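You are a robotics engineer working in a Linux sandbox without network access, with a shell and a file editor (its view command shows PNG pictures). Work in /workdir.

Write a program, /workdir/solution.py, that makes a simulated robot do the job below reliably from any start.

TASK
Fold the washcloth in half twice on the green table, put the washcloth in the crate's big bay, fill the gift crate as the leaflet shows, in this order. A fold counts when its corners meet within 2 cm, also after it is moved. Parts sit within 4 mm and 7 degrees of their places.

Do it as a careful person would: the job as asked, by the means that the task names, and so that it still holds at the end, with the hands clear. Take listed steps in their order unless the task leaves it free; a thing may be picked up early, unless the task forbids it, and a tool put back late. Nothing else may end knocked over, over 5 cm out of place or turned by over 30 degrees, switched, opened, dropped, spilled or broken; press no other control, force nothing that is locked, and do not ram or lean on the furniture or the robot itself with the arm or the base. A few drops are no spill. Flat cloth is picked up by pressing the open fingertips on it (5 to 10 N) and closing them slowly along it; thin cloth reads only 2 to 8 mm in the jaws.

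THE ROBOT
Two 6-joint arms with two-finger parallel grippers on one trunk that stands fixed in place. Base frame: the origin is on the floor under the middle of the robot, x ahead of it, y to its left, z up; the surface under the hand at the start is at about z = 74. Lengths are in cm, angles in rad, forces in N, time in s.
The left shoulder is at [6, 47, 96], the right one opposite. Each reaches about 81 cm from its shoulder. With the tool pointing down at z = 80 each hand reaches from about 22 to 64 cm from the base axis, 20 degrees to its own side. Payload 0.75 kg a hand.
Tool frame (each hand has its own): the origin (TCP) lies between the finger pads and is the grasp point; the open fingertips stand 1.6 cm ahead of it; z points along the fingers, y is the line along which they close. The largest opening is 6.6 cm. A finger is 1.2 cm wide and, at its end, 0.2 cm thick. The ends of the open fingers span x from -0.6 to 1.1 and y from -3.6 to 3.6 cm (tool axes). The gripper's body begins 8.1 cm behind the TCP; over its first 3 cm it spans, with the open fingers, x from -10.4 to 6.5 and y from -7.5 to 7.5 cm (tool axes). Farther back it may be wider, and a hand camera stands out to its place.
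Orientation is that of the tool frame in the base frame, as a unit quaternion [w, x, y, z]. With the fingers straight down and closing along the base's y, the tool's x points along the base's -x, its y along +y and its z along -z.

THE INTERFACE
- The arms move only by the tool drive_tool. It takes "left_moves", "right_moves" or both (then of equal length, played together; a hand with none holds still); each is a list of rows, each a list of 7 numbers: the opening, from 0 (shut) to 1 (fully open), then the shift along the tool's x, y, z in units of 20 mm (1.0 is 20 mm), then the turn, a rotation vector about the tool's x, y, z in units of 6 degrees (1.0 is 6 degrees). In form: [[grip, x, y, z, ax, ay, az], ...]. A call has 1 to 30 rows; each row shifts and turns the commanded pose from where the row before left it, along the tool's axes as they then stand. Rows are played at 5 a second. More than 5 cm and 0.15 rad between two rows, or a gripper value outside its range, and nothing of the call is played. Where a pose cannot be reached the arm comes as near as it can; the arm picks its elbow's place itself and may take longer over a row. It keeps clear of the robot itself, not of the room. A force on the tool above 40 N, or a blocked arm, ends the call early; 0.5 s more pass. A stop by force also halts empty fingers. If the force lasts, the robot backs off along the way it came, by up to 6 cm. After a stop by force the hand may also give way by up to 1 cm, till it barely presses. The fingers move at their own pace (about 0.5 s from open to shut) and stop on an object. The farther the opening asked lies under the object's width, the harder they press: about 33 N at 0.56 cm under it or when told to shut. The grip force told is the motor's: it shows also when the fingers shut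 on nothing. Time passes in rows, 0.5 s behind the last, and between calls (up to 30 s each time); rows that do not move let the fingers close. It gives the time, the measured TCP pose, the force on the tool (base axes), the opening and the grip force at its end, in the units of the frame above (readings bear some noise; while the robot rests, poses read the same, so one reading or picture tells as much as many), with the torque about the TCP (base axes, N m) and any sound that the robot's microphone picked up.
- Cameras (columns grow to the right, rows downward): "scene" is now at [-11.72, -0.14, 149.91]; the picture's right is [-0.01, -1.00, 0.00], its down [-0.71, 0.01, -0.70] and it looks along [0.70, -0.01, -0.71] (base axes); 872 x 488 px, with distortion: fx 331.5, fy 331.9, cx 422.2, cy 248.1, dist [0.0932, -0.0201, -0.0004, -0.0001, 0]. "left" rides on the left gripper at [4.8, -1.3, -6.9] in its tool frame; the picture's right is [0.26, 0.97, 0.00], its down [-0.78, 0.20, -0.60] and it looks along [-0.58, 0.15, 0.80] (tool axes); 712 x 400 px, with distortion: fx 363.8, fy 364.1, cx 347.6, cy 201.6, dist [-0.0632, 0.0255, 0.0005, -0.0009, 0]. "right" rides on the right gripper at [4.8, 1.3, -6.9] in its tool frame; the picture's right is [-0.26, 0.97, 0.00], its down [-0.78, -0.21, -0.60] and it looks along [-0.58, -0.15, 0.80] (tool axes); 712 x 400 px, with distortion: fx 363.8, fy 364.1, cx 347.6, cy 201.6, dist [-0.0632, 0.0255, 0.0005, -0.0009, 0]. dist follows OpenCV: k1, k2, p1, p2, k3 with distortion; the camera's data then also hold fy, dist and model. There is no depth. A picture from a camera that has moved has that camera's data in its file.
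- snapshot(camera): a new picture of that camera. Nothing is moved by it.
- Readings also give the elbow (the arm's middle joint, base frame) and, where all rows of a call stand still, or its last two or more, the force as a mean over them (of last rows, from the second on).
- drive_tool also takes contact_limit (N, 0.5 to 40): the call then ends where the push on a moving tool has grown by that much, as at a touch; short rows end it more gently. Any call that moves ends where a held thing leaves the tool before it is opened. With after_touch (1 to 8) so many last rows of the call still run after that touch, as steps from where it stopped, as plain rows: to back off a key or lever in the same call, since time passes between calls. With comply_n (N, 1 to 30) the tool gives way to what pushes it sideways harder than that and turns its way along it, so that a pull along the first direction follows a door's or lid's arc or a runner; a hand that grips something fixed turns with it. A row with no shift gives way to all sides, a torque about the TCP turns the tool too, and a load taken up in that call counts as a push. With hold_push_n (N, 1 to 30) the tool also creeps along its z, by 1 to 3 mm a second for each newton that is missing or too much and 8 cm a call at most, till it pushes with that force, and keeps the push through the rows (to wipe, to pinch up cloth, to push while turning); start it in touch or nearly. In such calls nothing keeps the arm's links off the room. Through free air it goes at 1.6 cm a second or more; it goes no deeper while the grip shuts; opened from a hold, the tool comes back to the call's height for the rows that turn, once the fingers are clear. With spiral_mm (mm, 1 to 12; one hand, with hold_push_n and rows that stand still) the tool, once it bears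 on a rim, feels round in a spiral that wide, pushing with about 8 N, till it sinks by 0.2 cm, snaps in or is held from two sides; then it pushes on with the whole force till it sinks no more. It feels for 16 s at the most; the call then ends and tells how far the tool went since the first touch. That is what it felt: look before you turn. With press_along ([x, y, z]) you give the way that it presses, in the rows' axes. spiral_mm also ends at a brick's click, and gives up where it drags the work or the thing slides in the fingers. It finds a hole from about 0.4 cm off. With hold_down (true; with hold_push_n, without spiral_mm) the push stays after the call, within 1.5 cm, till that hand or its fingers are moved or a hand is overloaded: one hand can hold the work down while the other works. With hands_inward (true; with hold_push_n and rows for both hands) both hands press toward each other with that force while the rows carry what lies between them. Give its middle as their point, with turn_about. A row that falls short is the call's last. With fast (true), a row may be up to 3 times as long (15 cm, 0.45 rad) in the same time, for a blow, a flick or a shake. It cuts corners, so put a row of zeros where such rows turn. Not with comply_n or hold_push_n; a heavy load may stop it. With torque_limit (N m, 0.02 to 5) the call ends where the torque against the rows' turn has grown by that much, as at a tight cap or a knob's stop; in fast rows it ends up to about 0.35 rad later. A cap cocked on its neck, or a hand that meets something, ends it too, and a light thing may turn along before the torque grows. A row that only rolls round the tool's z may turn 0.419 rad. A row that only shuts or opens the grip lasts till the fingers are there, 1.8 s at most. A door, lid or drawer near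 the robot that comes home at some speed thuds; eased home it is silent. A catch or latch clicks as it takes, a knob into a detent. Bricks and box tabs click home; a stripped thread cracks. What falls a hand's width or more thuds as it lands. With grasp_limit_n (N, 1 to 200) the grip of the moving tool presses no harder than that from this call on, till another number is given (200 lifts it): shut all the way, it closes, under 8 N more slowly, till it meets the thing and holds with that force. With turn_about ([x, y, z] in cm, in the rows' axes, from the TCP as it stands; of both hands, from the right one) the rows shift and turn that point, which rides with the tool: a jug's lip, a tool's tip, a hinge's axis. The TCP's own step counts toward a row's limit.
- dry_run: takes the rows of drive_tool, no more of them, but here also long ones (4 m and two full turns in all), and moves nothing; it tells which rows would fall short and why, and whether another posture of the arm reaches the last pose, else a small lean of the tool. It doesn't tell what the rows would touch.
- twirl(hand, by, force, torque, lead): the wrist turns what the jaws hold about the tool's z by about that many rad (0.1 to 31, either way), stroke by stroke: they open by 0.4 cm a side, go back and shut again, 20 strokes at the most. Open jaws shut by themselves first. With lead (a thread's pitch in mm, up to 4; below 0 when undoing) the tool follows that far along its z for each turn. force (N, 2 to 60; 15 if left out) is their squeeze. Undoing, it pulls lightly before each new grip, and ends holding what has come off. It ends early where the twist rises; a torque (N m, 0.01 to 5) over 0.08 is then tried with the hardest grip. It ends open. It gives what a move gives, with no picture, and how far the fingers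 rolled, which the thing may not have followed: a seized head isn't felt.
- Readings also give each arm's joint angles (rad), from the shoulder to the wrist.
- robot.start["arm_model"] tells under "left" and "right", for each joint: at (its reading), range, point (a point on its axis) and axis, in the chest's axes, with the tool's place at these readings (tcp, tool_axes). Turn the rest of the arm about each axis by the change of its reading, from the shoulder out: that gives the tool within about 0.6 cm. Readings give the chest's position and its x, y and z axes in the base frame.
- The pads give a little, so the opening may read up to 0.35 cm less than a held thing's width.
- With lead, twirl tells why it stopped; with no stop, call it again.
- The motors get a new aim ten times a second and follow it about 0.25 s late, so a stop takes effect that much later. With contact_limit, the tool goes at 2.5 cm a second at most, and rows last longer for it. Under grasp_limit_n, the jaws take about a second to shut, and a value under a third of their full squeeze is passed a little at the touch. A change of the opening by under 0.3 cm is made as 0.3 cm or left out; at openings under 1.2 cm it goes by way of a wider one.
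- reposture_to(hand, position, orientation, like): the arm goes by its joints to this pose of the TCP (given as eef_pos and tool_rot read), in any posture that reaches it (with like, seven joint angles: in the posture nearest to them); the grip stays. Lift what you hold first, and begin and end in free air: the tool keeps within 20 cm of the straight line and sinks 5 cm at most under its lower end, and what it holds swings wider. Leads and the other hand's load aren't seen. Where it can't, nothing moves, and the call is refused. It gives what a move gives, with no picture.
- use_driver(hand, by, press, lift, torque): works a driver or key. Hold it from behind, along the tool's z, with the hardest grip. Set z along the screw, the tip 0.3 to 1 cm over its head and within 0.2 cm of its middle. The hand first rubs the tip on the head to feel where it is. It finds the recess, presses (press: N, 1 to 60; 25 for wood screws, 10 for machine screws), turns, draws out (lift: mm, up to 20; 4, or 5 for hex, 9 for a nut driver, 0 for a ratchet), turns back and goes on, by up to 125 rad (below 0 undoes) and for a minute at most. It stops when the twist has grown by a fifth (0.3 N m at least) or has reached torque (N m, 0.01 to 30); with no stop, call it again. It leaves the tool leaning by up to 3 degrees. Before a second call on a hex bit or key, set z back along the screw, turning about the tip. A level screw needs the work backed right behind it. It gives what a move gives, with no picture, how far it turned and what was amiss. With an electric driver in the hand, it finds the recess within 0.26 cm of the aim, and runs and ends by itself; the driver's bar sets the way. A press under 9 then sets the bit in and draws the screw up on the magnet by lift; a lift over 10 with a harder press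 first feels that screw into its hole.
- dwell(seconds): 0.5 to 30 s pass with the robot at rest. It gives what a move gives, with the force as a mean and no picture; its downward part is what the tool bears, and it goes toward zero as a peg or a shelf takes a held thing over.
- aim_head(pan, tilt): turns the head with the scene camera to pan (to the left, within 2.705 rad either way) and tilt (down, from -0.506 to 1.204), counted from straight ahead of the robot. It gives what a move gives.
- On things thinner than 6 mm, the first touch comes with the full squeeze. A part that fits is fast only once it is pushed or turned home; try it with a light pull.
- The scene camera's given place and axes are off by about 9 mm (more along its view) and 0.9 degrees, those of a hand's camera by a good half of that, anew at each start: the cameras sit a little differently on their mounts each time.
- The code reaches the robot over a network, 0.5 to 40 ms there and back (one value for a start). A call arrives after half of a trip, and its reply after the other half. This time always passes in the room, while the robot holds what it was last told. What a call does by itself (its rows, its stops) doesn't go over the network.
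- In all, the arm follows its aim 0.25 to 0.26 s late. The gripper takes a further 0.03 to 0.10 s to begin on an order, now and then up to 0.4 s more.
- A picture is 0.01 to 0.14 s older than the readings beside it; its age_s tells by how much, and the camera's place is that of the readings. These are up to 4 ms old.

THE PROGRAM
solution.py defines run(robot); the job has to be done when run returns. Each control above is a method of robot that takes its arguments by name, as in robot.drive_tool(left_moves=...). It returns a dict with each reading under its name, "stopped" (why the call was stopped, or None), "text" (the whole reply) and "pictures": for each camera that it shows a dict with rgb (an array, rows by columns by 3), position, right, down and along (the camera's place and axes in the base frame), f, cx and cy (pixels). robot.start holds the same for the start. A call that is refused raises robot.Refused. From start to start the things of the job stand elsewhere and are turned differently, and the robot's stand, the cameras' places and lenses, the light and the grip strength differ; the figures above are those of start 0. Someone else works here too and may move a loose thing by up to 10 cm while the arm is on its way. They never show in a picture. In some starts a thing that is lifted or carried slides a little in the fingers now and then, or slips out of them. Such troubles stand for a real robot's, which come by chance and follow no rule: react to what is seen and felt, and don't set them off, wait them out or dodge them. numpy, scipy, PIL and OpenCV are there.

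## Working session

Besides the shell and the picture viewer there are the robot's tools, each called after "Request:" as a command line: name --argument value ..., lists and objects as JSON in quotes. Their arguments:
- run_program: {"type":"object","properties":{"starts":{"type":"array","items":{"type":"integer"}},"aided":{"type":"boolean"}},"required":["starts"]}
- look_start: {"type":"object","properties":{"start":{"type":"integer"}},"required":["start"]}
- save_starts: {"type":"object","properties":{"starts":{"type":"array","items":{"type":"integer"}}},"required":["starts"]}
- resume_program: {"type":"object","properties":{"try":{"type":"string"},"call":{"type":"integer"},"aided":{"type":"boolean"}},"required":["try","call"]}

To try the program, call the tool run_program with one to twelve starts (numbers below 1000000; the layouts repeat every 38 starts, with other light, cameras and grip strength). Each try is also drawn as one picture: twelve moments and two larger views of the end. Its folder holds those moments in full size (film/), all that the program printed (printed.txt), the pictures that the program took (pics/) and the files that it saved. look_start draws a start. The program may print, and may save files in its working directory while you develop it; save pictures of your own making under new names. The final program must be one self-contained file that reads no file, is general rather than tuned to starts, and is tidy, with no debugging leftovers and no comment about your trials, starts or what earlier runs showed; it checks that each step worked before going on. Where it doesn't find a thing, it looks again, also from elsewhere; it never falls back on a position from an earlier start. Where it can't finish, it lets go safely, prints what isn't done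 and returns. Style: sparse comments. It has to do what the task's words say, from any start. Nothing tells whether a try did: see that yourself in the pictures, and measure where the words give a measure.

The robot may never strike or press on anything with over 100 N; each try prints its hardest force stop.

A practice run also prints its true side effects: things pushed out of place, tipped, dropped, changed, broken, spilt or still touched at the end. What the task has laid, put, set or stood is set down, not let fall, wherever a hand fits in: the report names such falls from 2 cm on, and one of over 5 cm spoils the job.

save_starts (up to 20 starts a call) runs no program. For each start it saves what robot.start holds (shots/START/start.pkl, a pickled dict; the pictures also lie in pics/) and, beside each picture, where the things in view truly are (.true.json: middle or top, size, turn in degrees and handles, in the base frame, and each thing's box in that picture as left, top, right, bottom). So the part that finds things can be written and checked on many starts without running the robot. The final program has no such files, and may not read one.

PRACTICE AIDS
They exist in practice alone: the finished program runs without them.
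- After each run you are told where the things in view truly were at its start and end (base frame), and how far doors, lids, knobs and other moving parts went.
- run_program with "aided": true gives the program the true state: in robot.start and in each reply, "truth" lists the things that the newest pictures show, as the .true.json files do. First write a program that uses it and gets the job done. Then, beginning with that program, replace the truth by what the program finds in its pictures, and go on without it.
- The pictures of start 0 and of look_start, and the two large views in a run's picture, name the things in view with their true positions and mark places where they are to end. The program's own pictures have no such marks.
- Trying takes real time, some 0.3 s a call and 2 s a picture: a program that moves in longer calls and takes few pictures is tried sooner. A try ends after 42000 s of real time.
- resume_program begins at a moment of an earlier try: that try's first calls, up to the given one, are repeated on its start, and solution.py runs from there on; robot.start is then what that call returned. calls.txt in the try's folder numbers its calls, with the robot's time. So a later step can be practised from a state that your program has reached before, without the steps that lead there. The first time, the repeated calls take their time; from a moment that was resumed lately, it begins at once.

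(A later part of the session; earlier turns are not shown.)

```bash
cd /workdir && cat src/f_cloth.py
```

```text
from src.e_setup import *


# The washcloth

SHEET = 29.6
SKEW = 28
STRIP = np.array([(x, y, z) for y in np.linspace(-15.4, 15.4, 22) for x in np.linspace(-2, 21, 17)
                  for z in ((0.5,) if x < 14 else (1.2, 5))])


def sharp_corner(P, corner, inward):
    """Where the two edges that leave a corner of an outline meet."""
    lines = []
    for turn in (45, -45):
        d = rz(turn)[:2, :2] @ inward
        n = vec(-d[1], d[0])
        along, off, fit = (P - corner) @ d, (P - corner) @ n, vec(0, 0)
        for within in (1.5, 0.6, 0.25):
            m = (along > 1) & (along < 6) & (np.abs(off - np.polyval(fit, along)) < np.minimum(within, 0.8 * along))
            if m.sum() < 15 or np.ptp(along[m]) < 1.5:
                return corner
            fit = np.polyfit(along[m], off[m], 1)
        lines.append((n - fit[0] * d, fit[1]))
    return corner + np.linalg.solve([line[0] for line in lines], [line[1] for line in lines])


def squared(P):
    """The frame of the smallest rectangle round an outline, its x most nearly ahead, and the outline in it."""
    middle, _, _, yaw = rectangle(P)
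    T = pose((*middle, TABLE), rexp(Z * ((yaw + np.pi / 4) % (np.pi / 2) - np.pi / 4)))
    return T, apply(inv(T), P)


def ends(Q, row, within=1.2):
    """The right and the left end of an outline along one of its rows; NaN where it does not show."""
    y = Q[np.abs(Q[:, 0] - row) < within, 1]
    return [np.median(y[m]) if m.sum() > 3 else np.nan for m in (y < y.min(initial=99) + 0.8, y > y.max(initial=-99) - 0.8)]


def edge_pose(T, row, y, height, roll, lean):
    """Fingertips at a place of the frame T, closing along its y; a roll swings them that way."""
    return T @ tip_pose(vec(row, y, height), rx(roll) @ facing(0, lean))


def edge_pinch(T, row, edge, lean, opening, bunch, heights, rolls):
    """Poses for a pinch in which one finger pins the cloth while the other pushes its edge up against it."""
    return [edge_pose(T, row, edge - 0.55 + (opening + k * (opening - bunch)) / 2, np.interp(k, (0, 1), heights),
                      np.interp(k, (0, 1), rolls), lean) for k in np.linspace(0, 1, 11)]


def crease_pinch(T, row, edge, lean):
    """The roll keeps the outer finger on the table, where it scoops up the lowest layer too."""
    return edge_pinch(T, row, edge, lean, 6.5, 1.6, (0.6, 0.4), (12, 28))


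def fold_way(T, row, right, middle, lean):
    """Poses that carry the strip's right end from above its middle most of the way over to the left end."""
    stop = 2 * middle - right - 7.2
    return [edge_pose(T, row + 0.2, y, height, roll, lean) for y, height, roll in
            ((middle - 6, 9, 10), (middle - 1, 8.5, 18), (stop - 2, 6.8, 26), (stop, 4.6, 30))]


def followed(before, after):
    """How the left end of an outline has moved."""
    after = after[after[:, 1] > after[:, 1].max() - 9]
    M, tree = pose(Y * (after[:, 1].max() - before[:, 1].max())), cKDTree(before)
    for _ in range(40):
        gap, nearest = tree.query(apply(inv(M), after))
        near = gap <= np.percentile(gap, 90)
        P, Q = before[nearest[near]], after[near]
        C = (P - P.mean(0)).T @ (Q - Q.mean(0))
        R = rexp(Z * np.arctan2(C[0, 1] - C[1, 0], C[0, 0] + C[1, 1]))
        M = pose(Q.mean(0) - R @ P.mean(0), R)
    return M


def off_middle(Q, tips):
    """How far the line midway between an outline's near and far edge lies beyond each fingertip."""
    rows = [(y, Q[np.abs(Q[:, 1] - y) < 0.5, 0]) for y in np.arange(-11.0, 12)]
    middles = [(y, (np.median(x[x < -4]) + np.median(x[x > 4])) / 2) for y, x in rows if (x < -4).any() and (x > 4).any()]
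    if len(middles) < 6:
        return np.zeros(len(tips))
    slope, offset = theilslopes(*np.array(middles).T[::-1], method="joint")[:2]
    return offset + slope * tips[:, 1] - tips[:, 0]


def drape_way(arm, T, half, lean):
    """Poses that lay the hanging cloth down toward the robot; a flat descent keeps its edges from tucking in."""
    return [T @ tip_pose(vec(x, arm.side * half, height), ry(-tilt) @ facing(-90 * arm.side, lean))
            for x, height, tilt in ((19, 15.8, 12), (18, 14.8, 15), (9.6, 11.8, 25), (0, 1.2, 30))]


class Folding(Setup):
    def outline(self, height, bare=False):
        """The cloth's outline in the scene camera's picture; with bare, only where the table shows beside it."""
        view = self.world.look()
        mask = cv2.morphologyEx(view.mask("cloth").astype(np.uint8), cv2.MORPH_OPEN, np.ones((3, 3)))
        if mask.sum() < 300:
            return np.zeros((0, 3))
        warm = view.img[..., 0] + view.img[..., 1] - 2 * view.img[..., 2]
        level = (np.median(warm[mask > 0]) + np.median(warm[view.mask("table")])) / 2
        warm = np.where(cv2.dilate(mask, np.ones((5, 5))) > 0, warm, 0)
        warm = np.where(cv2.morphologyEx(mask, cv2.MORPH_CLOSE, np.ones((7, 7))) > 0, np.maximum(warm, level + 20), warm)
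        uv = (blobs(cv2.resize(warm.astype(np.float32), None, fx=3, fy=3) > level, 0)[0] - 1) / 3
        if bare:
            uv = uv[view.sample(uv, cv2.blur(view.mask("table").astype(np.float32), (7, 7))) > 0.2]
        return on_plane(view, self.world.camera(view), uv, TABLE + height)

    def pinch(self, poses, outline, opening, bunch, push, least):
        """Presses the open fingertips on the cloth, closes them along it and lifts. Tells whether all hands hold."""
        body = self.body
        above = {arm: shifted(T[0], 3.2 * Z) for arm, T in poses.items()}
        for arm in poses:
            arm.opening = opening
        self.travel(above)
        body.settle(above, 0.2)
        now = self.outline(outline[0, 2] - TABLE, bare=True)
        if len(now) < 50 or np.median(cKDTree(outline).query(now)[0]) > 0.5:
            return False
        stopped = self.sweep({arm: T[:1] for arm, T in poses.items()}, 0.8)
        stopped = stopped or body.play({arm: [arm.aim] * 4 for arm in poses}, hold_push_n=push)
        stopped = stopped or body.play({arm: [arm.joints(U) for U in T[1:] + T[-1:]] for arm, T in poses.items()},
                                       {arm: [*np.linspace(opening, bunch, 11)[1:], 0] for arm in poses},
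                                       hold_push_n=push)
        body.note("pinch", stopped, [(untwist(inv(T[-1]) @ arm.tool())[:3], arm.width) for arm, T in poses.items()])
        if stopped or min(arm.width for arm in poses) < least:
            body.play({arm: [arm.aim] * 2 for arm in poses}, {arm: [opening] for arm in poses})
        stopped = self.sweep({arm: [shifted(T[-1], 3.5 * Z)] for arm, T in poses.items()}, 1.2) or stopped
        for arm in poses:
            body.anchor(arm)
        body.note("lifted", stopped, [arm.width for arm in poses])
        return not stopped and all(least <= arm.width < bunch + 1 for arm in poses)

    def strip_places(self):
        """Frames in which the cloth can be laid down as a strip and folded again, the roomiest first."""
        world, places = self.world, []
        crate = world.place("crate")
        finger = np.array([(x, -18.7, 0) for x in (6, 10.5)])
        for yaw in range(-20, 21, 5):
            for x in np.arange(27.5, 44, 1.5):
                for y in crate[1, 3] + np.arange(33, 41, 0.4):
                    T = pose((x, y, TABLE), rz(yaw))
                    P = apply(T, STRIP)
                    if P[:, 0].min() > world.front + 1:
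                        room = min(1.2, world.clearance(P, floor=False) + 0.3,
                                   apply(inv(crate) @ T, finger)[:, 1].min() - 17.0)
                        places.append((room - 0.015 * abs(yaw) - 0.03 * x - 0.02 * y, room, T))
        for _, room, T in sorted(places, key=lambda place: -place[0]):
            if room > -0.5 and self.second_plan(T, 6.8, -15.4, 0) is not None:
                yield T

    def second_plan(self, T, row, right, middle):
        """The pinch for the second fold, its lean, and the frame to which the strip is drawn to be within reach."""
        arm = self.right
        for least, lean in ((least, lean) for least in (0.2, -0.2) for lean in (5, 15, 25)):
            pinch = edge_pinch(T, row, right, lean, 5.4, 0.9, (0.3, 0.4), (4, 8))
            for pull in np.arange(0, 13, 1.5) if self.fits(arm, pinch[:1], 5.4, least=least) else ():
                U = T @ pose(-pull * Y)
                way = fold_way(U, row, right, middle, lean)
                if self.fits(arm, [*way, shifted(way[-1], 6.8 * T[:3, 1] - 2 * Z)], 1) and self.fits(
                        arm, crease_pinch(U, row, middle + 2, max(lean, 12))[::10], 6.5):
                    return pinch, lean, U
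        return None

    def drape_plan(self, T, corners):
        """For both hands: poses that pinch the cloth on its middle line, and those that lay it down."""
        pinches = {}
        for arm, (near, far) in ((self.left, corners[[0, 3]]), (self.right, corners[[1, 2]])):
            pinches[arm] = []
            for least, inset, lean in product((0.5, 0.1), (3.6, 4.1, 5.45), (9, 13, 5, 17, 21, 25, 29)):
                p = vec(*(near + far) / 2 - arm.side * vec(0.25, inset) + (0.1, 0), 0.25 + 0.45 * np.sin(np.radians(lean - 5)))
                pinch = [T @ tip_pose(p, facing(-90 * arm.side - SKEW * max(0, 1 - k / 9), lean)) @ pose(-0.45 * X)
                         for k in range(11)]
                if self.fits(arm, [pinch[0], pinch[-1]], 5, least=least) and arm.reaches(shifted(pinch[-1], 10 * Z)):
                    pinches[arm].append((pinch, SHEET / 2 - inset - 0.5, lean))
        for strip in self.strip_places() if all(pinches.values()) else ():
            plan = {}
            for arm in self.arms:
                for pinch, half, lean in pinches[arm][:14]:
                    way = drape_way(arm, strip, half, lean)
                    if self.fits(arm, way, 1):
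                        plan[arm] = pinch, [shifted(pinch[-1], 10 * Z), *way]
                        break
            if len(plan) == 2:
                return plan
        raise Trouble("there is no room to fold the washcloth")

    def fold_first(self, outline, picky):
        """Lifts the cloth by its middle line, so that the halves hang together, and lays it down.
        The fingers start askew: that shifts the halves by what the outer one loses in the second fold."""
        T, Q = squared(outline)
        Q = Q[:, :2]
        corners = np.array([sharp_corner(Q, Q[np.argmax(Q @ d)], -unit(vec(*d)))
                            for d in ((-1, 1), (-1, -1), (1, -1), (1, 1))])
        plan = self.drape_plan(T, corners)
        pinches = {arm: plan[arm][0] for arm in plan}
        if self.pinch(pinches, outline, 5.0, 0, 9, 0.15):
            self.drape(T, plan, picky)
        else:
            self.spread(pinches)

    def drape(self, T, plan, picky):
        pinches = {arm: plan[arm][0] for arm in plan}
        if not self.held_evenly(T, pinches) and picky:
            return self.spread(pinches)
        if not self.sweep({arm: plan[arm][1][:2] for arm in plan}, 2.0):
            self.sweep({arm: plan[arm][1][2:] for arm in plan})
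        self.body.play({arm: [arm.aim] * 3 + arm.line(shifted(arm.target(), 4 * Z), step=1.5) for arm in plan},
                       {arm: [1, 1.8] for arm in plan})

    def held_evenly(self, T, pinches):
        """Tells whether both halves are equally long. The hands lean out of the way, so that the far edge shows."""
        keys = {}
        for arm, pinch in pinches.items():
            poses = [shifted(pinch[-1] @ pose(1.6 * Z, ry(-lean)) @ pose(-1.6 * Z), 3.7 * Z) for lean in (22, 15, 8, 0)]
            keys[arm] = [next((U for U in poses if self.fits(arm, [U], 1)), poses[-1])]
        self.sweep(keys)
        tips = apply(inv(T), [apply(arm.tool(), 1.6 * Z) for arm in pinches])
        off = off_middle(apply(inv(T), self.outline(0.3, bare=True)), tips)
        self.body.note("off middle", off, tips)
        return np.abs(off).max() < 1.15

    def spread(self, pinches):
        """Undoes a pinch: the fingers open while they press, which pushes the cloth flat again."""
        shut = {arm: pinch[-1:] for arm, pinch in pinches.items()}
        if any(arm.opening == 0 for arm in pinches) and not self.sweep(shut, 0.8):
            self.body.play({arm: [arm.aim] * 13 for arm in pinches},
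                           {arm: [0, *np.linspace(0.6, OPEN, 11)] for arm in pinches}, hold_push_n=4)
        self.sweep({arm: [shifted(T[0], 5 * Z)] for arm, T in shut.items()}, 1.2)
        for arm in pinches:
            self.body.anchor(arm)

    def fold_second(self, outline):
        """Carries the strip's right end over until the crease lies on the strip's middle."""
        arm = self.right
        T, Q = squared(outline)
        row = Q[:, 0].max() - 6.7
        (right, _), (_, left), middle = ends(Q, row), ends(Q, row - 3, 2.5), np.mean(ends(Q, row + 4))
        plan = self.second_plan(T, row, right, middle)
        if plan is None:
            raise Trouble("there is no room for the second fold")
        pinch, lean, drawn = plan
        if self.pinch({arm: pinch}, outline, 5.4, 0.9, 7, 0.53) and not self.sweep(
                {arm: fold_way(drawn, row, right, middle, lean)[:1]}):
            T = T @ followed(Q, apply(inv(T), self.outline(outline[0, 2] - TABLE, bare=True)))
            self.body.note("drawn", untwist(inv(drawn) @ T), row, right, middle, left)
            if not self.sweep({arm: fold_way(T, row, right, middle, lean)[1:]}):
                self.lay_over(T, row, middle)
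        self.release(arm, 5.0, 1)

    def lay_over(self, T, row, middle):
        """A high pull rolls the crease on; a low one rolls it only to a known place, and then drags the cloth.
        From that place a last, short high pull brings the ends together."""
        arm = self.right

        def pull(*steps):
            keys = [shifted(arm.target(), T[:3, :3] @ (0, y, z)) for y, z in steps]
            return arm.reaches(keys[-1] @ pose(2.2 * Y)) and not self.sweep({arm: keys}, 0.6)

        def measure():
            Q = apply(inv(T), self.outline(1.2, bare=True))
            return ends(Q[Q[:, 1] < middle + 4], row - 1, 4)[0] - middle, ends(Q, row - 3, 2.5)[1]

        crease, first = measure()
        self.body.note("crease high", crease, first)
        for _ in range(5):
            if not crease < -0.5 or not pull((min(-crease, 1.0), 0)):
                break
            crease, _ = measure()
            self.body.note("crease high", crease, _)
        pull((0.4, -2))
        if crease < 0.1:
            for _ in range(5):
                stuck = not pull((0.8, 0))
                crease, end = measure()
                self.body.note("crease low", crease, end - first)
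                if stuck or not end - first < 0.2:
                    break
            pull((0.1, 2), (0.4, 0))
            self.body.note("crease last", *measure())

    def release(self, arm, opening, side):
        """Opens while the finger that lies on the cloth stays where it is, and draws back."""
        T, widths = arm.target(), np.linspace(min(arm.width, opening), opening, 5)
        path = [arm.joints(T @ pose(Y * side * (width - widths[0]) / 2)) for width in widths[1:]]
        path += arm.line(arm.tool(path[-1]) @ pose(-7 * Z), start=path[-1])
        self.body.play({arm: path}, {arm: widths[1:]})

    def stow(self, outline):
        """Takes the folded cloth by its last crease and draws it over the crate's rim into the big bay,
        just so far that its loose edges slide down the walls, which square them."""
        arm, world = self.right, self.world
        T, Q = squared(outline)

        def way(x=1.3, end=6.2):
            return [edge_pose(world.place("crate"), x, y, height, roll, 5) for y, height, roll in
                    ((22, 7.3, 10), (14.1, 7.3, 5), (11, 5.6, 5), (8.5, 4.3, 5), (end, 1.9, 8), (6.2, 1.9, 8))]

        for lean in (5, 12, 19, 26):
            pinch = crease_pinch(T, 0, ends(Q, 0)[0], lean)
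            if self.fits(arm, [pinch[0], pinch[-1], shifted(pinch[-1], 3.5 * Z)], 6.5) and self.fits(arm, way(), 1.5):
                break
        else:
            raise Trouble("the folded washcloth is out of reach")
        if self.pinch({arm: pinch}, outline, 6.5, 1.6, 7, 0.7) and not self.sweep({arm: way()[:1]}):
            world.track(world.look(), "crate")
            Q = apply(inv(world.place("crate")), self.outline(1.3))
            corner = max(Q[Q[:, 1] > 26], key=lambda p: p[0] + p[1], default=(8.6, 28.5, 0))
            x = np.clip(10.6 - corner[0], 1.2, 2.7)
            if not self.sweep({arm: way(x)[1:3]}):
                trailing = ends(apply(inv(world.place("crate")), self.outline(5.2)), 7, 3)[1]
                self.body.note("trailing", corner, trailing)
                self.sweep({arm: way(x, np.clip(24.9 - np.nan_to_num(trailing), 3.0, 6.2))[3:]}, 1.0)
        self.release(arm, 6.4, -1)
        arm.opening = OPEN

    def pack_cloth(self):
        """Does to the cloth whatever its shape shows to be next."""
        folds = 0
        for attempt in range(10):
            self.survey()
            for pan in PANS:
                self.gaze(pan)
                outline = self.outline((0.3, 0.8, 1.3)[folds])
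                if len(outline):
                    break
            else:
                raise Trouble("the washcloth was not found")
            T, Q = squared(outline)
            size = np.ptp(Q[:, :2], axis=0)
            self.body.note("cloth", T[:2, 3], size)
            if folds == 2 and (np.abs(apply(inv(self.world.place("crate")), T[:3, 3])[:2] - (0, 6.7)) < 4).all():
                return
            halved = size < 0.65 * SHEET
            folds = int(halved.sum())
            if (size < np.where(halved, 0.42, 0.85) * SHEET).any() or (halved[1] and not halved[0]):
                raise Trouble("the washcloth lies crumpled")
            if folds:
                (self.fold_second, self.stow)[folds - 1](outline)
            else:
                self.fold_first(outline, picky=attempt < 3)
        raise Trouble("the washcloth could not be picked up")
```

```bash
cd /workdir && cat src/g_plates.py
```

```text
from src.f_cloth import *


# The dividers and the card

# Pairs of grips, the left hand's and the right hand's: place along the plate, height, lean
GRIPS = {kind: [[pose((x, 0, z), facing(180, lean)) for x, z, lean in pair] for pair in pairs] for kind, *pairs in (
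    ("long", ((-7.9, 3.5, -40), (0.9, 3.9, 12))),
    ("short", ((-5.0, 3.5, -40), (3.3, 3.9, 12)), ((-1.6, 3.8, -40), (3.3, 3.9, 26))),
    ("card", ((-2.2, 3.3, -45), (1.6, 5.4, 20))))}
SEATS = (pose((0, -10.1, 0.6), rz(180)), pose((3.25, -10.1, 0.6), rz(-90)), pose((-3.25, -10.1, 0.6), rz(-90)),
         pose((-10.35, 6.03, 1.2), rz(-90)))
MEETING = pose((34, 0, 80), rz(-90))
SHAPES = {kind: Shape(boxes, step=0.25) for kind, boxes in PLATES.items()}
CLAMPED = (0.2, 0.05, 0.25, 0.008, 0.02, 0.008)
SEATED = (0.15, 0.1, 0.3, 0.01, 0.02, 0.005)


def clamped(grip):
    """A plate's pose in the hand once the pads have squared it."""
    R = rexp(np.cross(grip[:3, 1], Y * np.sign(grip[1, 1]))) @ grip[:3, :3]
    return pose(grip[:3, 3] * (1, 0, 1), R)


def entry(kind):
    """Poses of a plate relative to its seat: one corner goes in first and bears on that end of the slot.
    The card is also pressed flat against the crate's wall."""
    if kind == "card":
        end, steps = -1, ((-0.6, -0.45, 4.8, 12, 3), (-0.6, -0.45, 3.4, 12, 3), (-0.6, 0.3, 3.4, 12, 3),
                          (-0.6, 0.3, 2.2, 12, 3), (0.3, 0.3, 2.2, 12, 3), (0.55, 0.35, 2.2, 2, 2),
                          (0.5, 0.3, 1.7, -1.5, 1), (0.05, 0.08, 1.2, 0, 0), (0, 0.03, 0.45, 0, 0))
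    else:
        tilt = 6 if kind == "long" else 9
        end, steps = 1, ((-0.25, 0, 5.8, tilt, 0), (-0.25, 0, 3.9, tilt, 0), (0.15, 0, 3.8, tilt, 0),
                         (0.22, 0, 3.8, 0, 0), (0, 0, 3.3, 0, 0), (0, 0, -0.1, 0, 0))
    half = PLATES[kind][0][1]
    return [pose((end * (half + x), y, z), rx(roll) @ ry(end * tilt)) @ pose(-end * half * X)
            for x, y, z, tilt, roll in steps]


class Fitting(Folding):
    def holds_plate(self, arm, kind):
        return -0.17 < arm.width - 2 * PLATES[kind][0][3] < 0.15

    def rack_grips(self, index):
        """The plate's frame in the rack, taken from either end, and the pair of grips that the left hand has room for."""
        world, (kind, slot) = self.world, SLOTS[index]
        world.shapes["rack"] = rack_shape(SLOTS[index + 1:])
        found = [(frame, pair) for least in (0.5, 0.25) for pair in GRIPS[kind] for frame in (slot, slot @ pose(R=rz(180)))
                 for T in [world.place("rack") @ frame @ pair[0]]
                 if self.fits(self.left, [T, T @ pose(-2.5 * Z), T @ pose(-5.5 * Z), shifted(T, 3 * Z)], 2.4, least=least)]
        world.shapes["rack"] = rack_shape(SLOTS[index:])
        if not found:
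            raise Trouble("the rack is out of reach")
        return found[0]

    def sees_rack(self):
        """Plates may lean in their slots; then the bare rack is matched."""
        world = self.world
        view, full = world.look(self.left), world.shapes["rack"]
        if world.observe(view, "rack", 0.65):
            return True
        world.shapes["rack"] = rack_shape(())
        found = world.observe(view, "rack")
        world.shapes["rack"] = full
        return found

    def draw_plate(self, index):
        """The left hand takes a plate out of the rack. Gives the grip that this leaves for the right hand."""
        body, world, arm = self.body, self.world, self.left
        kind = SLOTS[index][0]
        for _ in range(5):
            frame, (grip, other) = self.rack_grips(index)
            arm.opening, planned = 4.5, world.place("rack") @ frame @ grip
            self.travel({arm: planned @ pose(-5.5 * Z)})
            if not self.sees_rack():
                self.survey()
                continue
            T = world.place("rack") @ frame @ grip
            if np.linalg.norm((T - planned)[:3, 3]) > 1:
                continue
            arm.opening = 2.2
            stopped = body.go(arm, T @ pose(-3 * Z), T, step=1.0)
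            if not stopped:
                body.settle({arm: T}, 0.15, 2)
                if np.linalg.norm((T - arm.tool())[:3, 3]) < 0.6:
                    break
            self.back_off(arm, 2.4)
        else:
            raise Trouble("the hand does not get to the plate in the rack")
        body.grip(arm, 0, 3)
        body.note("left grip", frame[0, 0], grip[0, 3], untwist(inv(T) @ arm.tool()), arm.width)
        world.hold(arm, SHAPES[kind], clamped(inv(arm.tool()) @ T @ inv(grip)), CLAMPED)
        world.shapes["rack"] = rack_shape(SLOTS[index + 1:])
        world.loosen("rack", 0.05)
        out = arm.line(shifted(T, 1.5 * Z), step=0.5)
        if self.holds_plate(arm, kind):
            body.play({arm: out + arm.line(shifted(T, 5 * Z), start=out[-1], step=2.0)})
        body.note("drawn", arm.width, self.truth())
        return other

    def hand_over(self, kind, grip):
        body, world, left, right = self.body, self.world, self.left, self.right
        meeting = MEETING @ pose(-grip[0, 3] * X)
        for _ in range(3):
            right.opening = 4.5
            self.travel({left: meeting @ inv(world.in_hand()), right: meeting @ grip @ pose(-6 * Z)}, last=right)
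            if not any([world.observe(world.look(arm), "held", 0.45) for arm in (None, right)]):
                return False
            if self.plate_off(meeting) > 1.5:
                continue
            T, right.opening = world.place("held") @ grip, 2.2
            stopped = body.go(right, T @ pose(-3 * Z), T, step=1.0)
            if not stopped:
                body.settle({right: T}, 0.15, 2)
                body.grip(right, 0, 3)
            body.note("right grip", stopped, untwist(inv(T) @ right.tool()), right.width, self.truth())
            if self.holds_plate(right, kind):
                world.hold(right, SHAPES[kind], clamped(inv(right.tool()) @ world.place("held")), CLAMPED)
                self.back_off(left, 2.4)
                return True
            self.back_off(right, 2.4)
        return False

    def back_off(self, arm, opening):
        away = arm.line(arm.target() @ pose(-7 * Z), step=1.8)
        self.body.play({arm: [arm.aim] * 2 + away}, {arm: [opening]})

    def plate_off(self, T):
        """How far the held or standing plate is from a pose, at the worst of its points."""
        P = self.world.shapes["held"].P
        return np.linalg.norm(apply(inv(T) @ self.world.place("held"), P) - P, axis=1).max()

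    def watch(self, names, *views):
        """Takes in what pictures show of things. Tells whether all were found."""
        return np.any([[self.world.observe(view, name, 0.45) for name in names] for view in views], 0).all()

    def gauge_card(self):
        """The hand that holds the card sees only its edge, so the other one looks at its face."""
        world, ((grip_left, grip_right),) = self.world, GRIPS["card"]
        middle = MEETING @ pose((-1.6, 0, 2.8))
        self.left.opening = OPEN
        self.travel({self.left: vantage(self.left, middle[:3, 3], (MEETING @ grip_left)[:3, :3], 18),
                     self.right: middle @ pose(R=rx(40)) @ pose(-2.8 * Z) @ grip_right}, last=self.left)
        world.loosen("held", 0.7)
        world.observe(world.look(self.left), "held")
        self.body.note("gauged", self.truth())

    def enter(self, kind, way):
        """Tells whether the hand got to the end of the way."""
        body, arm = self.body, self.right
        body.go(arm, way[0], step=0.5)
        body.settle({arm: way[0]}, 0.1)
        entered = -2 if kind == "card" else -1
        stopped = body.go(arm, *way[1:entered], step=0.35, turn=0.03)
        if not stopped and kind != "card":
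            body.settle({arm: way[-2]}, 0.15, 2)
        body.note("entry", stopped, untwist(inv(way[entered - 1]) @ arm.tool()), arm.force)
        stopped = stopped or body.play({arm: arm.line(*way[entered:], step=0.4)}, contact_limit=18)
        body.note("entered", stopped, untwist(inv(way[-1]) @ arm.tool()), arm.force, self.truth())
        return np.linalg.norm((way[-1] - arm.tool())[:3, 3]) < 0.65

    def insert(self, kind, seat):
        """Lowers the held plate into its slot. Tells whether it is in."""
        body, world, arm = self.body, self.world, self.right
        names = ("crate",) if kind == "card" else ("crate", "held")

        def poses():
            return [world.place("crate") @ seat @ T @ inv(world.in_hand()) for T in entry(kind)]

        for attempt in range(5):
            if kind == "card":
                self.gauge_card()
            above = shifted(poses()[0], 1.0 * Z)
            self.travel({arm: above, self.left: PARK["left"]})
            view = world.look()
            if not self.holds_plate(arm, kind):
                return False
            if not self.watch(names, view, world.look(arm)):
                world.track(view, "crate")
                continue
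            body.note("hover", self.truth())
            way = poses()
            if np.linalg.norm((way[0] - above)[:3, 3]) > 2.5:
                continue
            home = self.enter(kind, way)
            if kind != "card":
                found = self.watch(names, world.look(), world.look(arm))
                home = self.plate_off(world.place("crate") @ seat) < 0.9 and (found or home or attempt > 1)
                body.note("seat", found, self.plate_off(world.place("crate") @ seat))
            if home:
                return True
            body.go(arm, shifted(arm.target(), (above[2, 3] - arm.target()[2, 3]) * Z), step=0.7)
        raise Trouble(f"the {kind} plate does not go in")

    def stands_in(self, kind, T, *arms):
        """Tells whether the cameras show a plate standing free at a pose."""
        self.world.hold(None, SHAPES[kind], T, SEATED)
        seen = any(self.world.observe(self.world.look(arm), "held", 0.45) for arm in arms)
        self.body.note("stands", seen, self.plate_off(T), self.truth())
        return seen and self.plate_off(T) < 0.6

    def pack_plate(self, index):
        world = self.world
        (kind, slot), seat = SLOTS[index], SEATS[index]
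        for _ in range(4):
            try:
                grip = self.draw_plate(index)
                inserted = self.holds_plate(self.left, kind) and self.hand_over(kind, grip) and self.insert(kind, seat)
            except Slip:
                inserted = False
            if not inserted and world.holder and self.holds_plate(world.holder, kind):
                raise Trouble(f"the {kind} plate does not show in the hand")
            arm = world.holder
            world.drop()
            self.back_off(arm, 1.4)
            if arm is self.right and self.stands_in(kind, world.place("crate") @ seat, arm, None):
                world.drop()
                world.shapes["crate"] = Shape(world.shapes["crate"].boxes + boxes_at(seat, PLATES[kind]))
                return
            self.park()
            if not self.stands_in(kind, world.place("rack") @ slot, None):
                raise Trouble(f"the {kind} plate has fallen")
            world.drop()
        raise Trouble(f"the {kind} plate could not be taken from the rack")
```

```bash
cd /workdir && cat src/h_jars.py; cat spy.py; cat t48.py
```

```text
from src.g_plates import *


# The jars and bottles

CELLS = {paint: vec(x, y, 0.6) for paint, (x, y) in zip(JARS, product((6.5, 0, -6.5), (-6.84, -13.36)))}
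STANDING = (0.6, 0.6, 0.03, 1e-3, 1e-3, 1e-3)
GRASPED = (0.25, 0.1, 0.3, 0.006, 0.012, 1e-3)
SLIPPED = (0.6, 0.1, 0.8, 0.006, 0.1, 1e-3)
AJAR = 6.0


def jar_grasps(paint):
    """Poses of the hand in a jar's frame, from upright to leaning; the last hold by the fingertips, to reach far."""
    top = JARS[paint].tubes[0][2]
    return [pose(Z * (top - drop), facing(0, lean)) @ pose((-0.2, 0, -depth)) for leans, drop, depth in
            ((range(0, 43, 6), 1.3 if top > 7 else 1.0, 0.5), (range(45, 64, 3), 1.0, 0.8)) for lean in leans]


def jar_way(T):
    return T, T @ pose(-2 * Z), T @ pose(-7 * Z), shifted(T, 2 * Z), shifted(T, 5.5 * Z)


class Packing(Fitting):
    def roomiest(self, frames, grasp, width, without, spare):
        """Of a jar's frames, each with a cost, the one that leaves the hand most room; and that room."""
        arm, best = self.right, (-9.0, -9.0, None)
        for cost, frame in sorted(frames, key=lambda entry: entry[0]):
            poses = jar_way(frame @ grasp)
            if 1.5 - cost > best[0] and all(arm.reaches(T, spare) for T in poses):
                room = min(1.5, *(self.room(arm, arm.joints(T), width, without, False) for T in poses))
                if room - cost > best[0]:
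                    best = room - cost, room, frame
        return best[1:]

    def at_spot(self, spot, grasp, without, spare):
        frames = [(0.004 * abs(turn), pose(spot, rz(bearing(self.right, spot) + turn))) for turn in range(-90, 91, 15)]
        return self.roomiest(frames, grasp, OPEN, without, spare)

    def at_cell(self, paint, grasp):
        """The fingers have room toward a cell's corners."""
        frames = [(0.002 * abs(turn), self.world.place("crate") @ pose(CELLS[paint], rz(turn)))
                  for turn in (45, -45, 135, -135)]
        return self.roomiest(frames, grasp, AJAR, (paint,), 0.1)

    def takes(self, paint, spot, without=()):
        for grasp in jar_grasps(paint):
            room, frame = self.at_spot(spot, grasp, (paint, *without), 0.03 if grasp[2, 2] < -0.72 else -0.05)
            if room > 0.6:
                yield grasp, frame

    def into_cell(self, paint, spot):
        for grasp, frame in self.takes(paint, spot):
            room, goal = self.at_cell(paint, grasp)
            if room > 0.05:
                return paint, grasp, frame, goal
        return None

    def aside(self, paint, keep_clear=np.zeros((0, 3))):
        """A move to the nearest free spot from which the jar can go into its cell."""
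        world, here = self.world, self.world.jars[paint]
        grasp, frame = next(self.takes(paint, here), (None, None))
        if grasp is None:
            return None
        spots = table_spots(world.front + 6, 68, world.right_end + 6, 5, 3)
        spots = spots[np.linalg.norm((spots - shoulder("right"))[:, :2], axis=1) < 62]
        for spot in spots[np.argsort(np.linalg.norm(spots - here, axis=1))]:
            if JARS[paint].distance(keep_clear - spot).min(initial=9) > 3 and world.clearance(
                    spot + Z * [[2], [6]], 2.6, (paint,), False) > 2.5:
                room, goal = self.at_spot(spot, grasp, (paint,), 0.1)
                if room > 1 and self.into_cell(paint, spot):
                    return paint, grasp, frame, goal
        return None

    def clearing(self, paint, others, keep_clear=np.zeros((0, 3))):
        """A move of one of the jars that keep the hand from this one."""
        arm, jars = self.right, self.world.jars
        others = [other for other in others if other != paint]
        grasp, frame = next(self.takes(paint, jars[paint], others), (None, None))
        if grasp is None or not others:
            return None
        hand = np.vstack([arm.hull(arm.joints(T), OPEN)[0] for T in jar_way(frame @ grasp)])
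        other = min(others, key=lambda other: JARS[other].distance(hand - jars[other]).min())
        keep_clear = np.vstack([keep_clear, hand])
        return self.aside(other, keep_clear) or self.clearing(other, others, keep_clear)

    def next_move(self, paint):
        move = self.into_cell(paint, self.world.jars[paint]) or self.aside(paint) or self.clearing(paint, self.world.jars)
        if move is None:
            raise Trouble(f"the {paint} jar is out of reach")
        return move

    def holds_jar(self, paint):
        return abs(self.right.width - 2 * JARS[paint].tubes[0][0] + 0.15) < 0.45

    def let_jar_go(self, opening):
        arm = self.right
        away = arm.line(arm.target() @ pose(-3.5 * Z), arm.target() @ pose(-7 * Z), step=1.8)
        self.body.play({arm: [arm.aim] * 3 + away}, {arm: [opening] * 6 + [OPEN]})

    def stands_at(self, frame, within):
        """Tells whether the hand's camera shows the jar where the hand is going for it."""
        world = self.world
        return world.observe(world.look(self.right), "held") and np.linalg.norm((world.place("held") - frame)[:2, 3]) < within

    def grab_jar(self, paint, grasp, opening):
        """Closes the hand on the jar that stands before it. Tells whether it holds."""
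        body, world, arm = self.body, self.world, self.right
        frame, arm.opening = world.place("held"), opening
        near = frame @ grasp @ pose(-3.3 * Z)
        body.go(arm, near, step=1.5)
        body.settle({arm: near}, 0.2, 2)
        if self.stands_at(frame, 0.6):
            T = world.place("held") @ grasp
            stopped = body.go(arm, T, step=0.8)
            body.note("at jar", stopped, untwist(inv(T) @ arm.tool()), arm.force)
            if not stopped and np.linalg.norm((T - arm.tool())[:3, 3]) < 0.9:
                body.settle({arm: T}, 0.3, 1)
                body.grip(arm, 0, 2)
            body.note("jar grip", untwist(inv(T) @ arm.tool()), arm.width)
        if not self.holds_jar(paint):
            self.let_jar_go(opening)
            return False
        world.hold(arm, JARS[paint], clamped(inv(arm.tool()) @ world.place("held")), GRASPED)
        return True

    def stand_jar(self, paint, goal, opening):
        """Lowers the held jar to its goal and lets go. Tells whether it got there."""
        body, world, arm = self.body, self.world, self.right
        T = goal @ inv(world.in_hand())
        stopped = body.play({arm: arm.line(shifted(T, 0.5 * Z), step=0.5)}, contact_limit=18)
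        body.note("low", stopped, untwist(inv(T) @ arm.tool()), arm.force)
        if arm.tool()[2, 3] > T[2, 3] + 2:
            return False
        body.settle({arm: shifted(T, 0.5 * Z)}, 0.12, 3)
        stopped = body.play({arm: arm.line(shifted(T, -0.15 * Z), step=0.25)}, contact_limit=18)
        body.note("down", stopped, untwist(inv(T) @ arm.tool()), arm.force, self.truth())
        world.hold(None, JARS[paint], goal, STANDING)
        self.let_jar_go(opening)
        return True

    def carry_jar(self, paint, goal, height):
        """Takes the held jar to a height over its goal and sees how it sits in the fingers."""
        world, arm = self.world, self.right
        if self.holds_jar(paint):
            self.travel({arm: shifted(goal @ inv(world.in_hand()), height * Z)})
        if not self.holds_jar(paint):
            raise Slip(f"the {paint} jar has slipped")
        view = world.look(arm)
        world.observe(view, "held")
        return view

    def seat_jar(self, paint, seat):
        """Takes the held jar to its cell and stands it there. Tells whether it went in."""
        body, world, arm = self.body, self.world, self.right
        for _ in range(4):
            goal = world.place("crate") @ seat
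            if not world.observe(self.carry_jar(paint, goal, 6.5), "crate", 0.45):
                world.track(world.look(), "crate")
            if np.linalg.norm((world.place("crate") @ seat - goal)[:3, 3]) > 1.5:
                continue
            above = world.place("crate") @ shifted(seat, 5.3 * Z) @ inv(world.in_hand())
            body.go(arm, above, step=0.6)
            body.settle({arm: above}, 0.15, 2)
            body.note("hover", self.truth())
            if self.holds_jar(paint) and self.stand_jar(paint, world.place("crate") @ seat, AJAR):
                return True
            if self.holds_jar(paint):
                body.go(arm, shifted(arm.target(), (above[2, 3] + 1 - arm.target()[2, 3]) * Z), step=0.8)
        return False

    def put_back(self, paint, frame):
        """Stands the jar where it came from; a bottle that has slipped may hang by its cap."""
        body, world, arm = self.body, self.world, self.right
        if arm.width > 1:
            if not self.holds_jar(paint):
                world.hold(arm, JARS[paint], inv(arm.tool()) @ shifted(world.place("held"), -3.5 * Z), SLIPPED)
                world.observe(world.look(arm), "held")
                body.note("caught", self.truth())
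            if np.linalg.norm((world.place("held") - frame)[:2, 3]) > 2:
                body.go(arm, shifted(arm.target(), 4 * Z), step=1.0)
                self.travel({arm: shifted(frame @ inv(world.in_hand()), 3 * Z)})
            if self.stand_jar(paint, frame, OPEN):
                return
            if arm.width > 1:
                raise Trouble(f"the {paint} jar cannot be set down")
        world.drop()
        body.grip(arm, OPEN)
        body.go(arm, shifted(arm.target(), 4 * Z), step=1.0)

    def centre_jar(self, paint, grasp, seat):
        """Looks at the jar in its cell and sets it again while it is off the middle."""
        world, arm = self.world, self.right
        for again in (True, True, False):
            view = world.look(arm)
            world.observe(view, "crate", 0.45)
            if not world.observe(view, "held") and not world.observe(world.look(), "held"):
                return
            place = (inv(world.place("crate")) @ world.place("held"))[:3, 3]
            miss = np.linalg.norm((place - CELLS[paint])[:2])
            self.body.note("placed", place - CELLS[paint], self.truth())
            if miss < (0.27 if again else 0.4):
                world.packed[paint] = place
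                return
            if again and self.grab_jar(paint, grasp, AJAR):
                self.stand_jar(paint, world.place("crate") @ seat, AJAR)

    def move_jar(self, paint, grasp, frame, goal):
        body, world, arm = self.body, self.world, self.right
        seat, arm.opening = inv(world.place("crate")) @ goal, OPEN
        self.travel({arm: frame @ grasp @ pose(-7 * Z)})
        del world.jars[paint]
        world.hold(None, JARS[paint], frame, STANDING)
        taken = self.stands_at(frame, 1.5) and self.grab_jar(paint, grasp, OPEN)
        spot = vec(*world.place("held")[:2, 3], TABLE)
        try:
            if taken:
                body.go(arm, shifted(arm.target(), 1.5 * Z), shifted(arm.target(), 5 * Z), step=1.0)
                body.note("lifted", arm.width, self.truth())
                if seat[2, 3] < 0.3:
                    self.carry_jar(paint, goal, 3)
                    if self.stand_jar(paint, goal, OPEN):
                        world.jars[paint] = goal[:3, 3]
                        return
                elif self.seat_jar(paint, seat):
                    return self.centre_jar(paint, grasp, seat)
        except Slip:
            pass
        if taken:
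            self.put_back(paint, pose(spot, frame[:3, :3]))
        world.jars[paint] = spot

    def in_cell(self, paint):
        """Looks for a jar in its cell, and centres it if it is there."""
        world, arm = self.world, self.right
        view, grasp = world.look(), jar_grasps(paint)[2]
        goal = self.at_cell(paint, grasp)[1]
        if goal is not None and view.shows(world.camera(view), apply(goal, [Z * JARS[paint].tubes[0][2]]), paint)[0] > 0.5:
            self.travel({arm: goal @ grasp @ pose(-7 * Z)})
            world.hold(None, JARS[paint], goal, STANDING)
            self.centre_jar(paint, grasp, inv(world.place("crate")) @ goal)
            world.drop()
        return paint in world.packed

    def pack_jar(self, paint):
        world = self.world
        for _ in range(10):
            if paint in self.survey():
                if self.in_cell(paint):
                    world.jars.pop(paint, None)
                    return
                if not any(world.find_jar(view, paint) for view in self.other_views()):
                    raise Trouble(f"the {paint} jar was not found standing")
            self.move_jar(*self.next_move(paint))
            world.drop()
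            if paint in world.packed:
                return
        raise Trouble(f"the {paint} jar could not be put in its cell")
import pickle, time, traceback, os
np.set_printoptions(precision=2, suppress=True, linewidth=220)
LOG = open('log.txt', 'w'); TIMES = open('times.txt', 'w')
def fmt(w):
    if isinstance(w, (float, np.floating)): return f'{w:.2f}'
    if isinstance(w, np.ndarray): return np.array2string(w, precision=2).replace('\n', '')
    if isinstance(w, (list, tuple)): return '(' + ' '.join(map(fmt, w)) + ')'
    return str(w)
class Spy:
    def __init__(s, robot): s.r, s.start, s.Refused, s.n, s.last, s.truth = robot, robot.start, robot.Refused, 0, robot.start, {}; s.keep(robot.start)
    def keep(s, r):
        t = r.get('truth')
        if t:
            new = {}
            for x in (t['things'] if isinstance(t, dict) else t): new.setdefault(x['name'], []).append(x)
            s.truth.update(new)
    def __getattr__(s, name):
        def f(**k):
            s.n += 1; t0 = time.time()
            try: r = getattr(s.r, name)(**k)
            except s.Refused as e:
                note('REFUSED', name, e); raise
            s.keep(r); TIMES.write(f"{s.n} {name} {r.get('time', 0):.1f} {time.time() - t0:.1f} {time.time() % 1e4:.0f}\n"); TIMES.flush()
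            if 'time' in r: s.last = r
            if r.get('stopped'): note('STOPPED', name, r['stopped'])
            return r
        return f
SPY = [None]
def note(*w):
    LOG.write(f'{SPY[0].n:03d} ' + ' '.join(map(fmt, w)) + '\n'); LOG.flush()
Body.note = lambda self, *w: note(*w)
def checkpoint(job, tag):
    r = job.body.robot; job.body.robot = None
    pickle.dump(job.__dict__, open(f'cp_{tag}.pkl', 'wb')) if False else pickle.dump(dump(job), open(f'cp_{tag}.pkl', 'wb'))
    job.body.robot = r; note('CHECKPOINT', tag, 'call', r.n)
def dump(job):
    import copy
    plain = lambda o: {k: v for k, v in o.__dict__.items() if is_plain(v)}
    return dict(job=plain(job), world=plain(job.world), body=plain(job.body), arms=[plain(a) for a in job.arms], holder=job.world.holder and job.world.holder.name, shapes={k:(v.boxes,v.tubes,v.step) for k,v in job.world.shapes.items()})
def is_plain(v):
    if isinstance(v, dict): return all(is_plain(k) and is_plain(x) for k, x in v.items())
    if isinstance(v, (list, tuple, set)): return all(map(is_plain, v))
    return v is None or isinstance(v, (np.ndarray, np.generic, str, int, float, bool))
def restore(job, path, call):
    d = pickle.loads(path); d['body'].pop('robot', None)
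    if len(d['world']['x'])==48: d['world']['x']=np.r_[d['world']['x'],np.zeros(6)]; d['world']['cov']=np.pad(d['world']['cov'],(0,6)); d['world']['tones']=d['body'].pop('tones')
    for k,v in d.get('shapes',{}).items(): job.world.shapes[k]=Shape(*v)
    job.__dict__.update(d['job']); job.world.__dict__.update(d['world']); job.body.__dict__.update(d['body'])
    for a, x in zip(job.arms, d['arms']):
        a.__dict__.update(x); a.error = job.world.x[PARTS[a.name]]
    job.world.holder=getattr(job,d['holder']) if d.get('holder') else None
    job.body.robot.n = call
def guarded(f):
    def run(robot):
        SPY[0] = Spy(robot)
        try: f(SPY[0])
        except Exception:
            LOG.write(traceback.format_exc()); LOG.flush(); print(traceback.format_exc()[-300:])
    return run
import glob,re,numpy as np,sys
np.set_printoptions(precision=1,suppress=True,linewidth=200)
for f in sorted(glob.glob('runs/*/log.txt')):
    if f[5:8]<(sys.argv[1] if len(sys.argv)>1 else '0'): continue
    t=open(f).read(); g=lambda k:[np.array(m.split(),float).reshape(4,3) for m in re.findall(r'CORNERS '+k+r' \[([^\]]*)\]',t)]
    if not g('before fold_first') or not g('before fold_second'): continue
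    C0=g('before fold_first')[0][:,:2]; d=C0-C0.mean(0); o=[np.argmax(d@k) for k in ((-1,1),(-1,1*1),(1,-1),(1,1))]
    o=[np.argmax(d@k) for k in ((-1,1),(1,1),(1,-1),(-1,-1))]
    C=g('before fold_second')[-1][o,:2]; y=(C[0]+C[1]-C[2]-C[3]); y/=np.linalg.norm(y); R=np.array([(y[1],-y[0]),y])
    mx=lambda C:round(float(np.linalg.norm(C[:,None,:2]-C[:,:2],axis=2).max()),2)
    s=f[5:18]+' strip '+str(R@(C[1]-C[0]))+str(R@(C[2]-C[3]))
    for k in ('before stow','end'):
        if g(k): C=g(k)[-1][o]; s+=f' |{k[-4:]} '+' '.join(str((R if k!='end' else np.eye(2))@(c-C[0])[:2]) for c in C[1:])+f' {mx(C)}'
    print(s,' off',re.findall(r'off middle \[([^\]]*)\]',t))
```

```bash
cd /workdir && cat ed.py && cat full.py && cat m25.py && cat kit.py | head -60 && python3 -c "import pyflakes" ; python3 -c "import pycodestyle"
```

```text
def sub(f,a,b):
    f='src/'+f if not f.startswith(('src/','/')) and f[1]=='_' else f
    s=open(f).read(); assert s.count(a)==1,(f,a[:60],s.count(a)); open(f,'w').write(s.replace(a,b))
def between(f,a,z,b):
    f='src/'+f if f[1]=='_' else f
    s=open(f).read(); i=s.index(a); j=s.index(z,i) if z else len(s); open(f,'w').write(s[:i]+b+s[j:])
Setup.fresh=False
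def tc(job,tag):
    t=job.body.robot.truth.get('washcloth',[{}])[0]; C=np.array(t.get('own_corners',np.zeros((4,3))))
    D=C[:,None]-C; note('CORNERS',tag,C.ravel(),'xy',np.linalg.norm(D[...,:2],axis=2)[np.triu_indices(4,1)],'3d',np.linalg.norm(D,axis=2).max())
def traced(job):
    for name in ('fold_first','fold_second','stow'):
        def wrap(f,name=name):
            def g(*a,**k):
                tc(job,'before '+name); checkpoint(job,'pre_'+name); f(*a,**k)
            return g
        setattr(job,name,wrap(getattr(job,name)))
def do_steps(job,first=0,skip=(),last=99):
    traced(job)
    for k,(name,step,*a) in enumerate(job.steps()):
        if k<first or k in skip or k>last: continue
        try: step(*a)
        except (Trouble,job.body.robot.Refused) as e:
            note('TROUBLE',name,e); print('TROUBLE',name,e); checkpoint(job,f'trouble{k}'); job.let_go()
            if k in (0,2,3,4): return
        if k==1: tc(job,'end')
        note('DONE',name,job.body.robot.last['time']); checkpoint(job,f's{k}')
@guarded
def run(robot):
    do_steps(Job(robot))
KIND={'long':'long divider','short':'short divider','card':'gift card'}
def truth_of(job):
    """held thing relative to the crate: truth minus estimate"""
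    tr=job.body.robot.truth; w=job.world
    if not tr or w.grip is None: return ''
    if job.fresh: w.look()
    S=w.shapes['held']; P=inv(w.place('crate'))@w.place('held'); e=apply(P,S.middle)
    b=tr["crate's big bay"][0]; R=rz(b['yaw']+90); c=np.array(b['top'])-R@(0,6.7,.6)
    t=min((t for n in (*KIND.values(),*NAMES) for t in tr.get(n,[])),key=lambda t:np.linalg.norm(t['centre']-c-e))
    return 'true',(t['centre']-c)@R,'est',e,'yaw',t['yaw'],round(float(np.degrees(np.arctan2(P[1,0],P[0,0]))),1),'tilt',t.get('tilt'),round(float(np.degrees(np.arccos(min(1,P[2,2])))),1),'crate',c[:2]
NAMES=('bath oil bottle','bath foam bottle','bath salt jar','body scrub jar','body butter jar','clay mask jar')
Setup.truth=truth_of; Setup.fresh=TrueTraceback (most recent call last):
  File "<string>", line 1, in <module>
    import pyflakes
ModuleNotFoundError: No module named 'pyflakes'
Traceback (most recent call last):
  File "<string>", line 1, in <module>
    import pycodestyle
ModuleNotFoundError: No module named 'pycodestyle'
```

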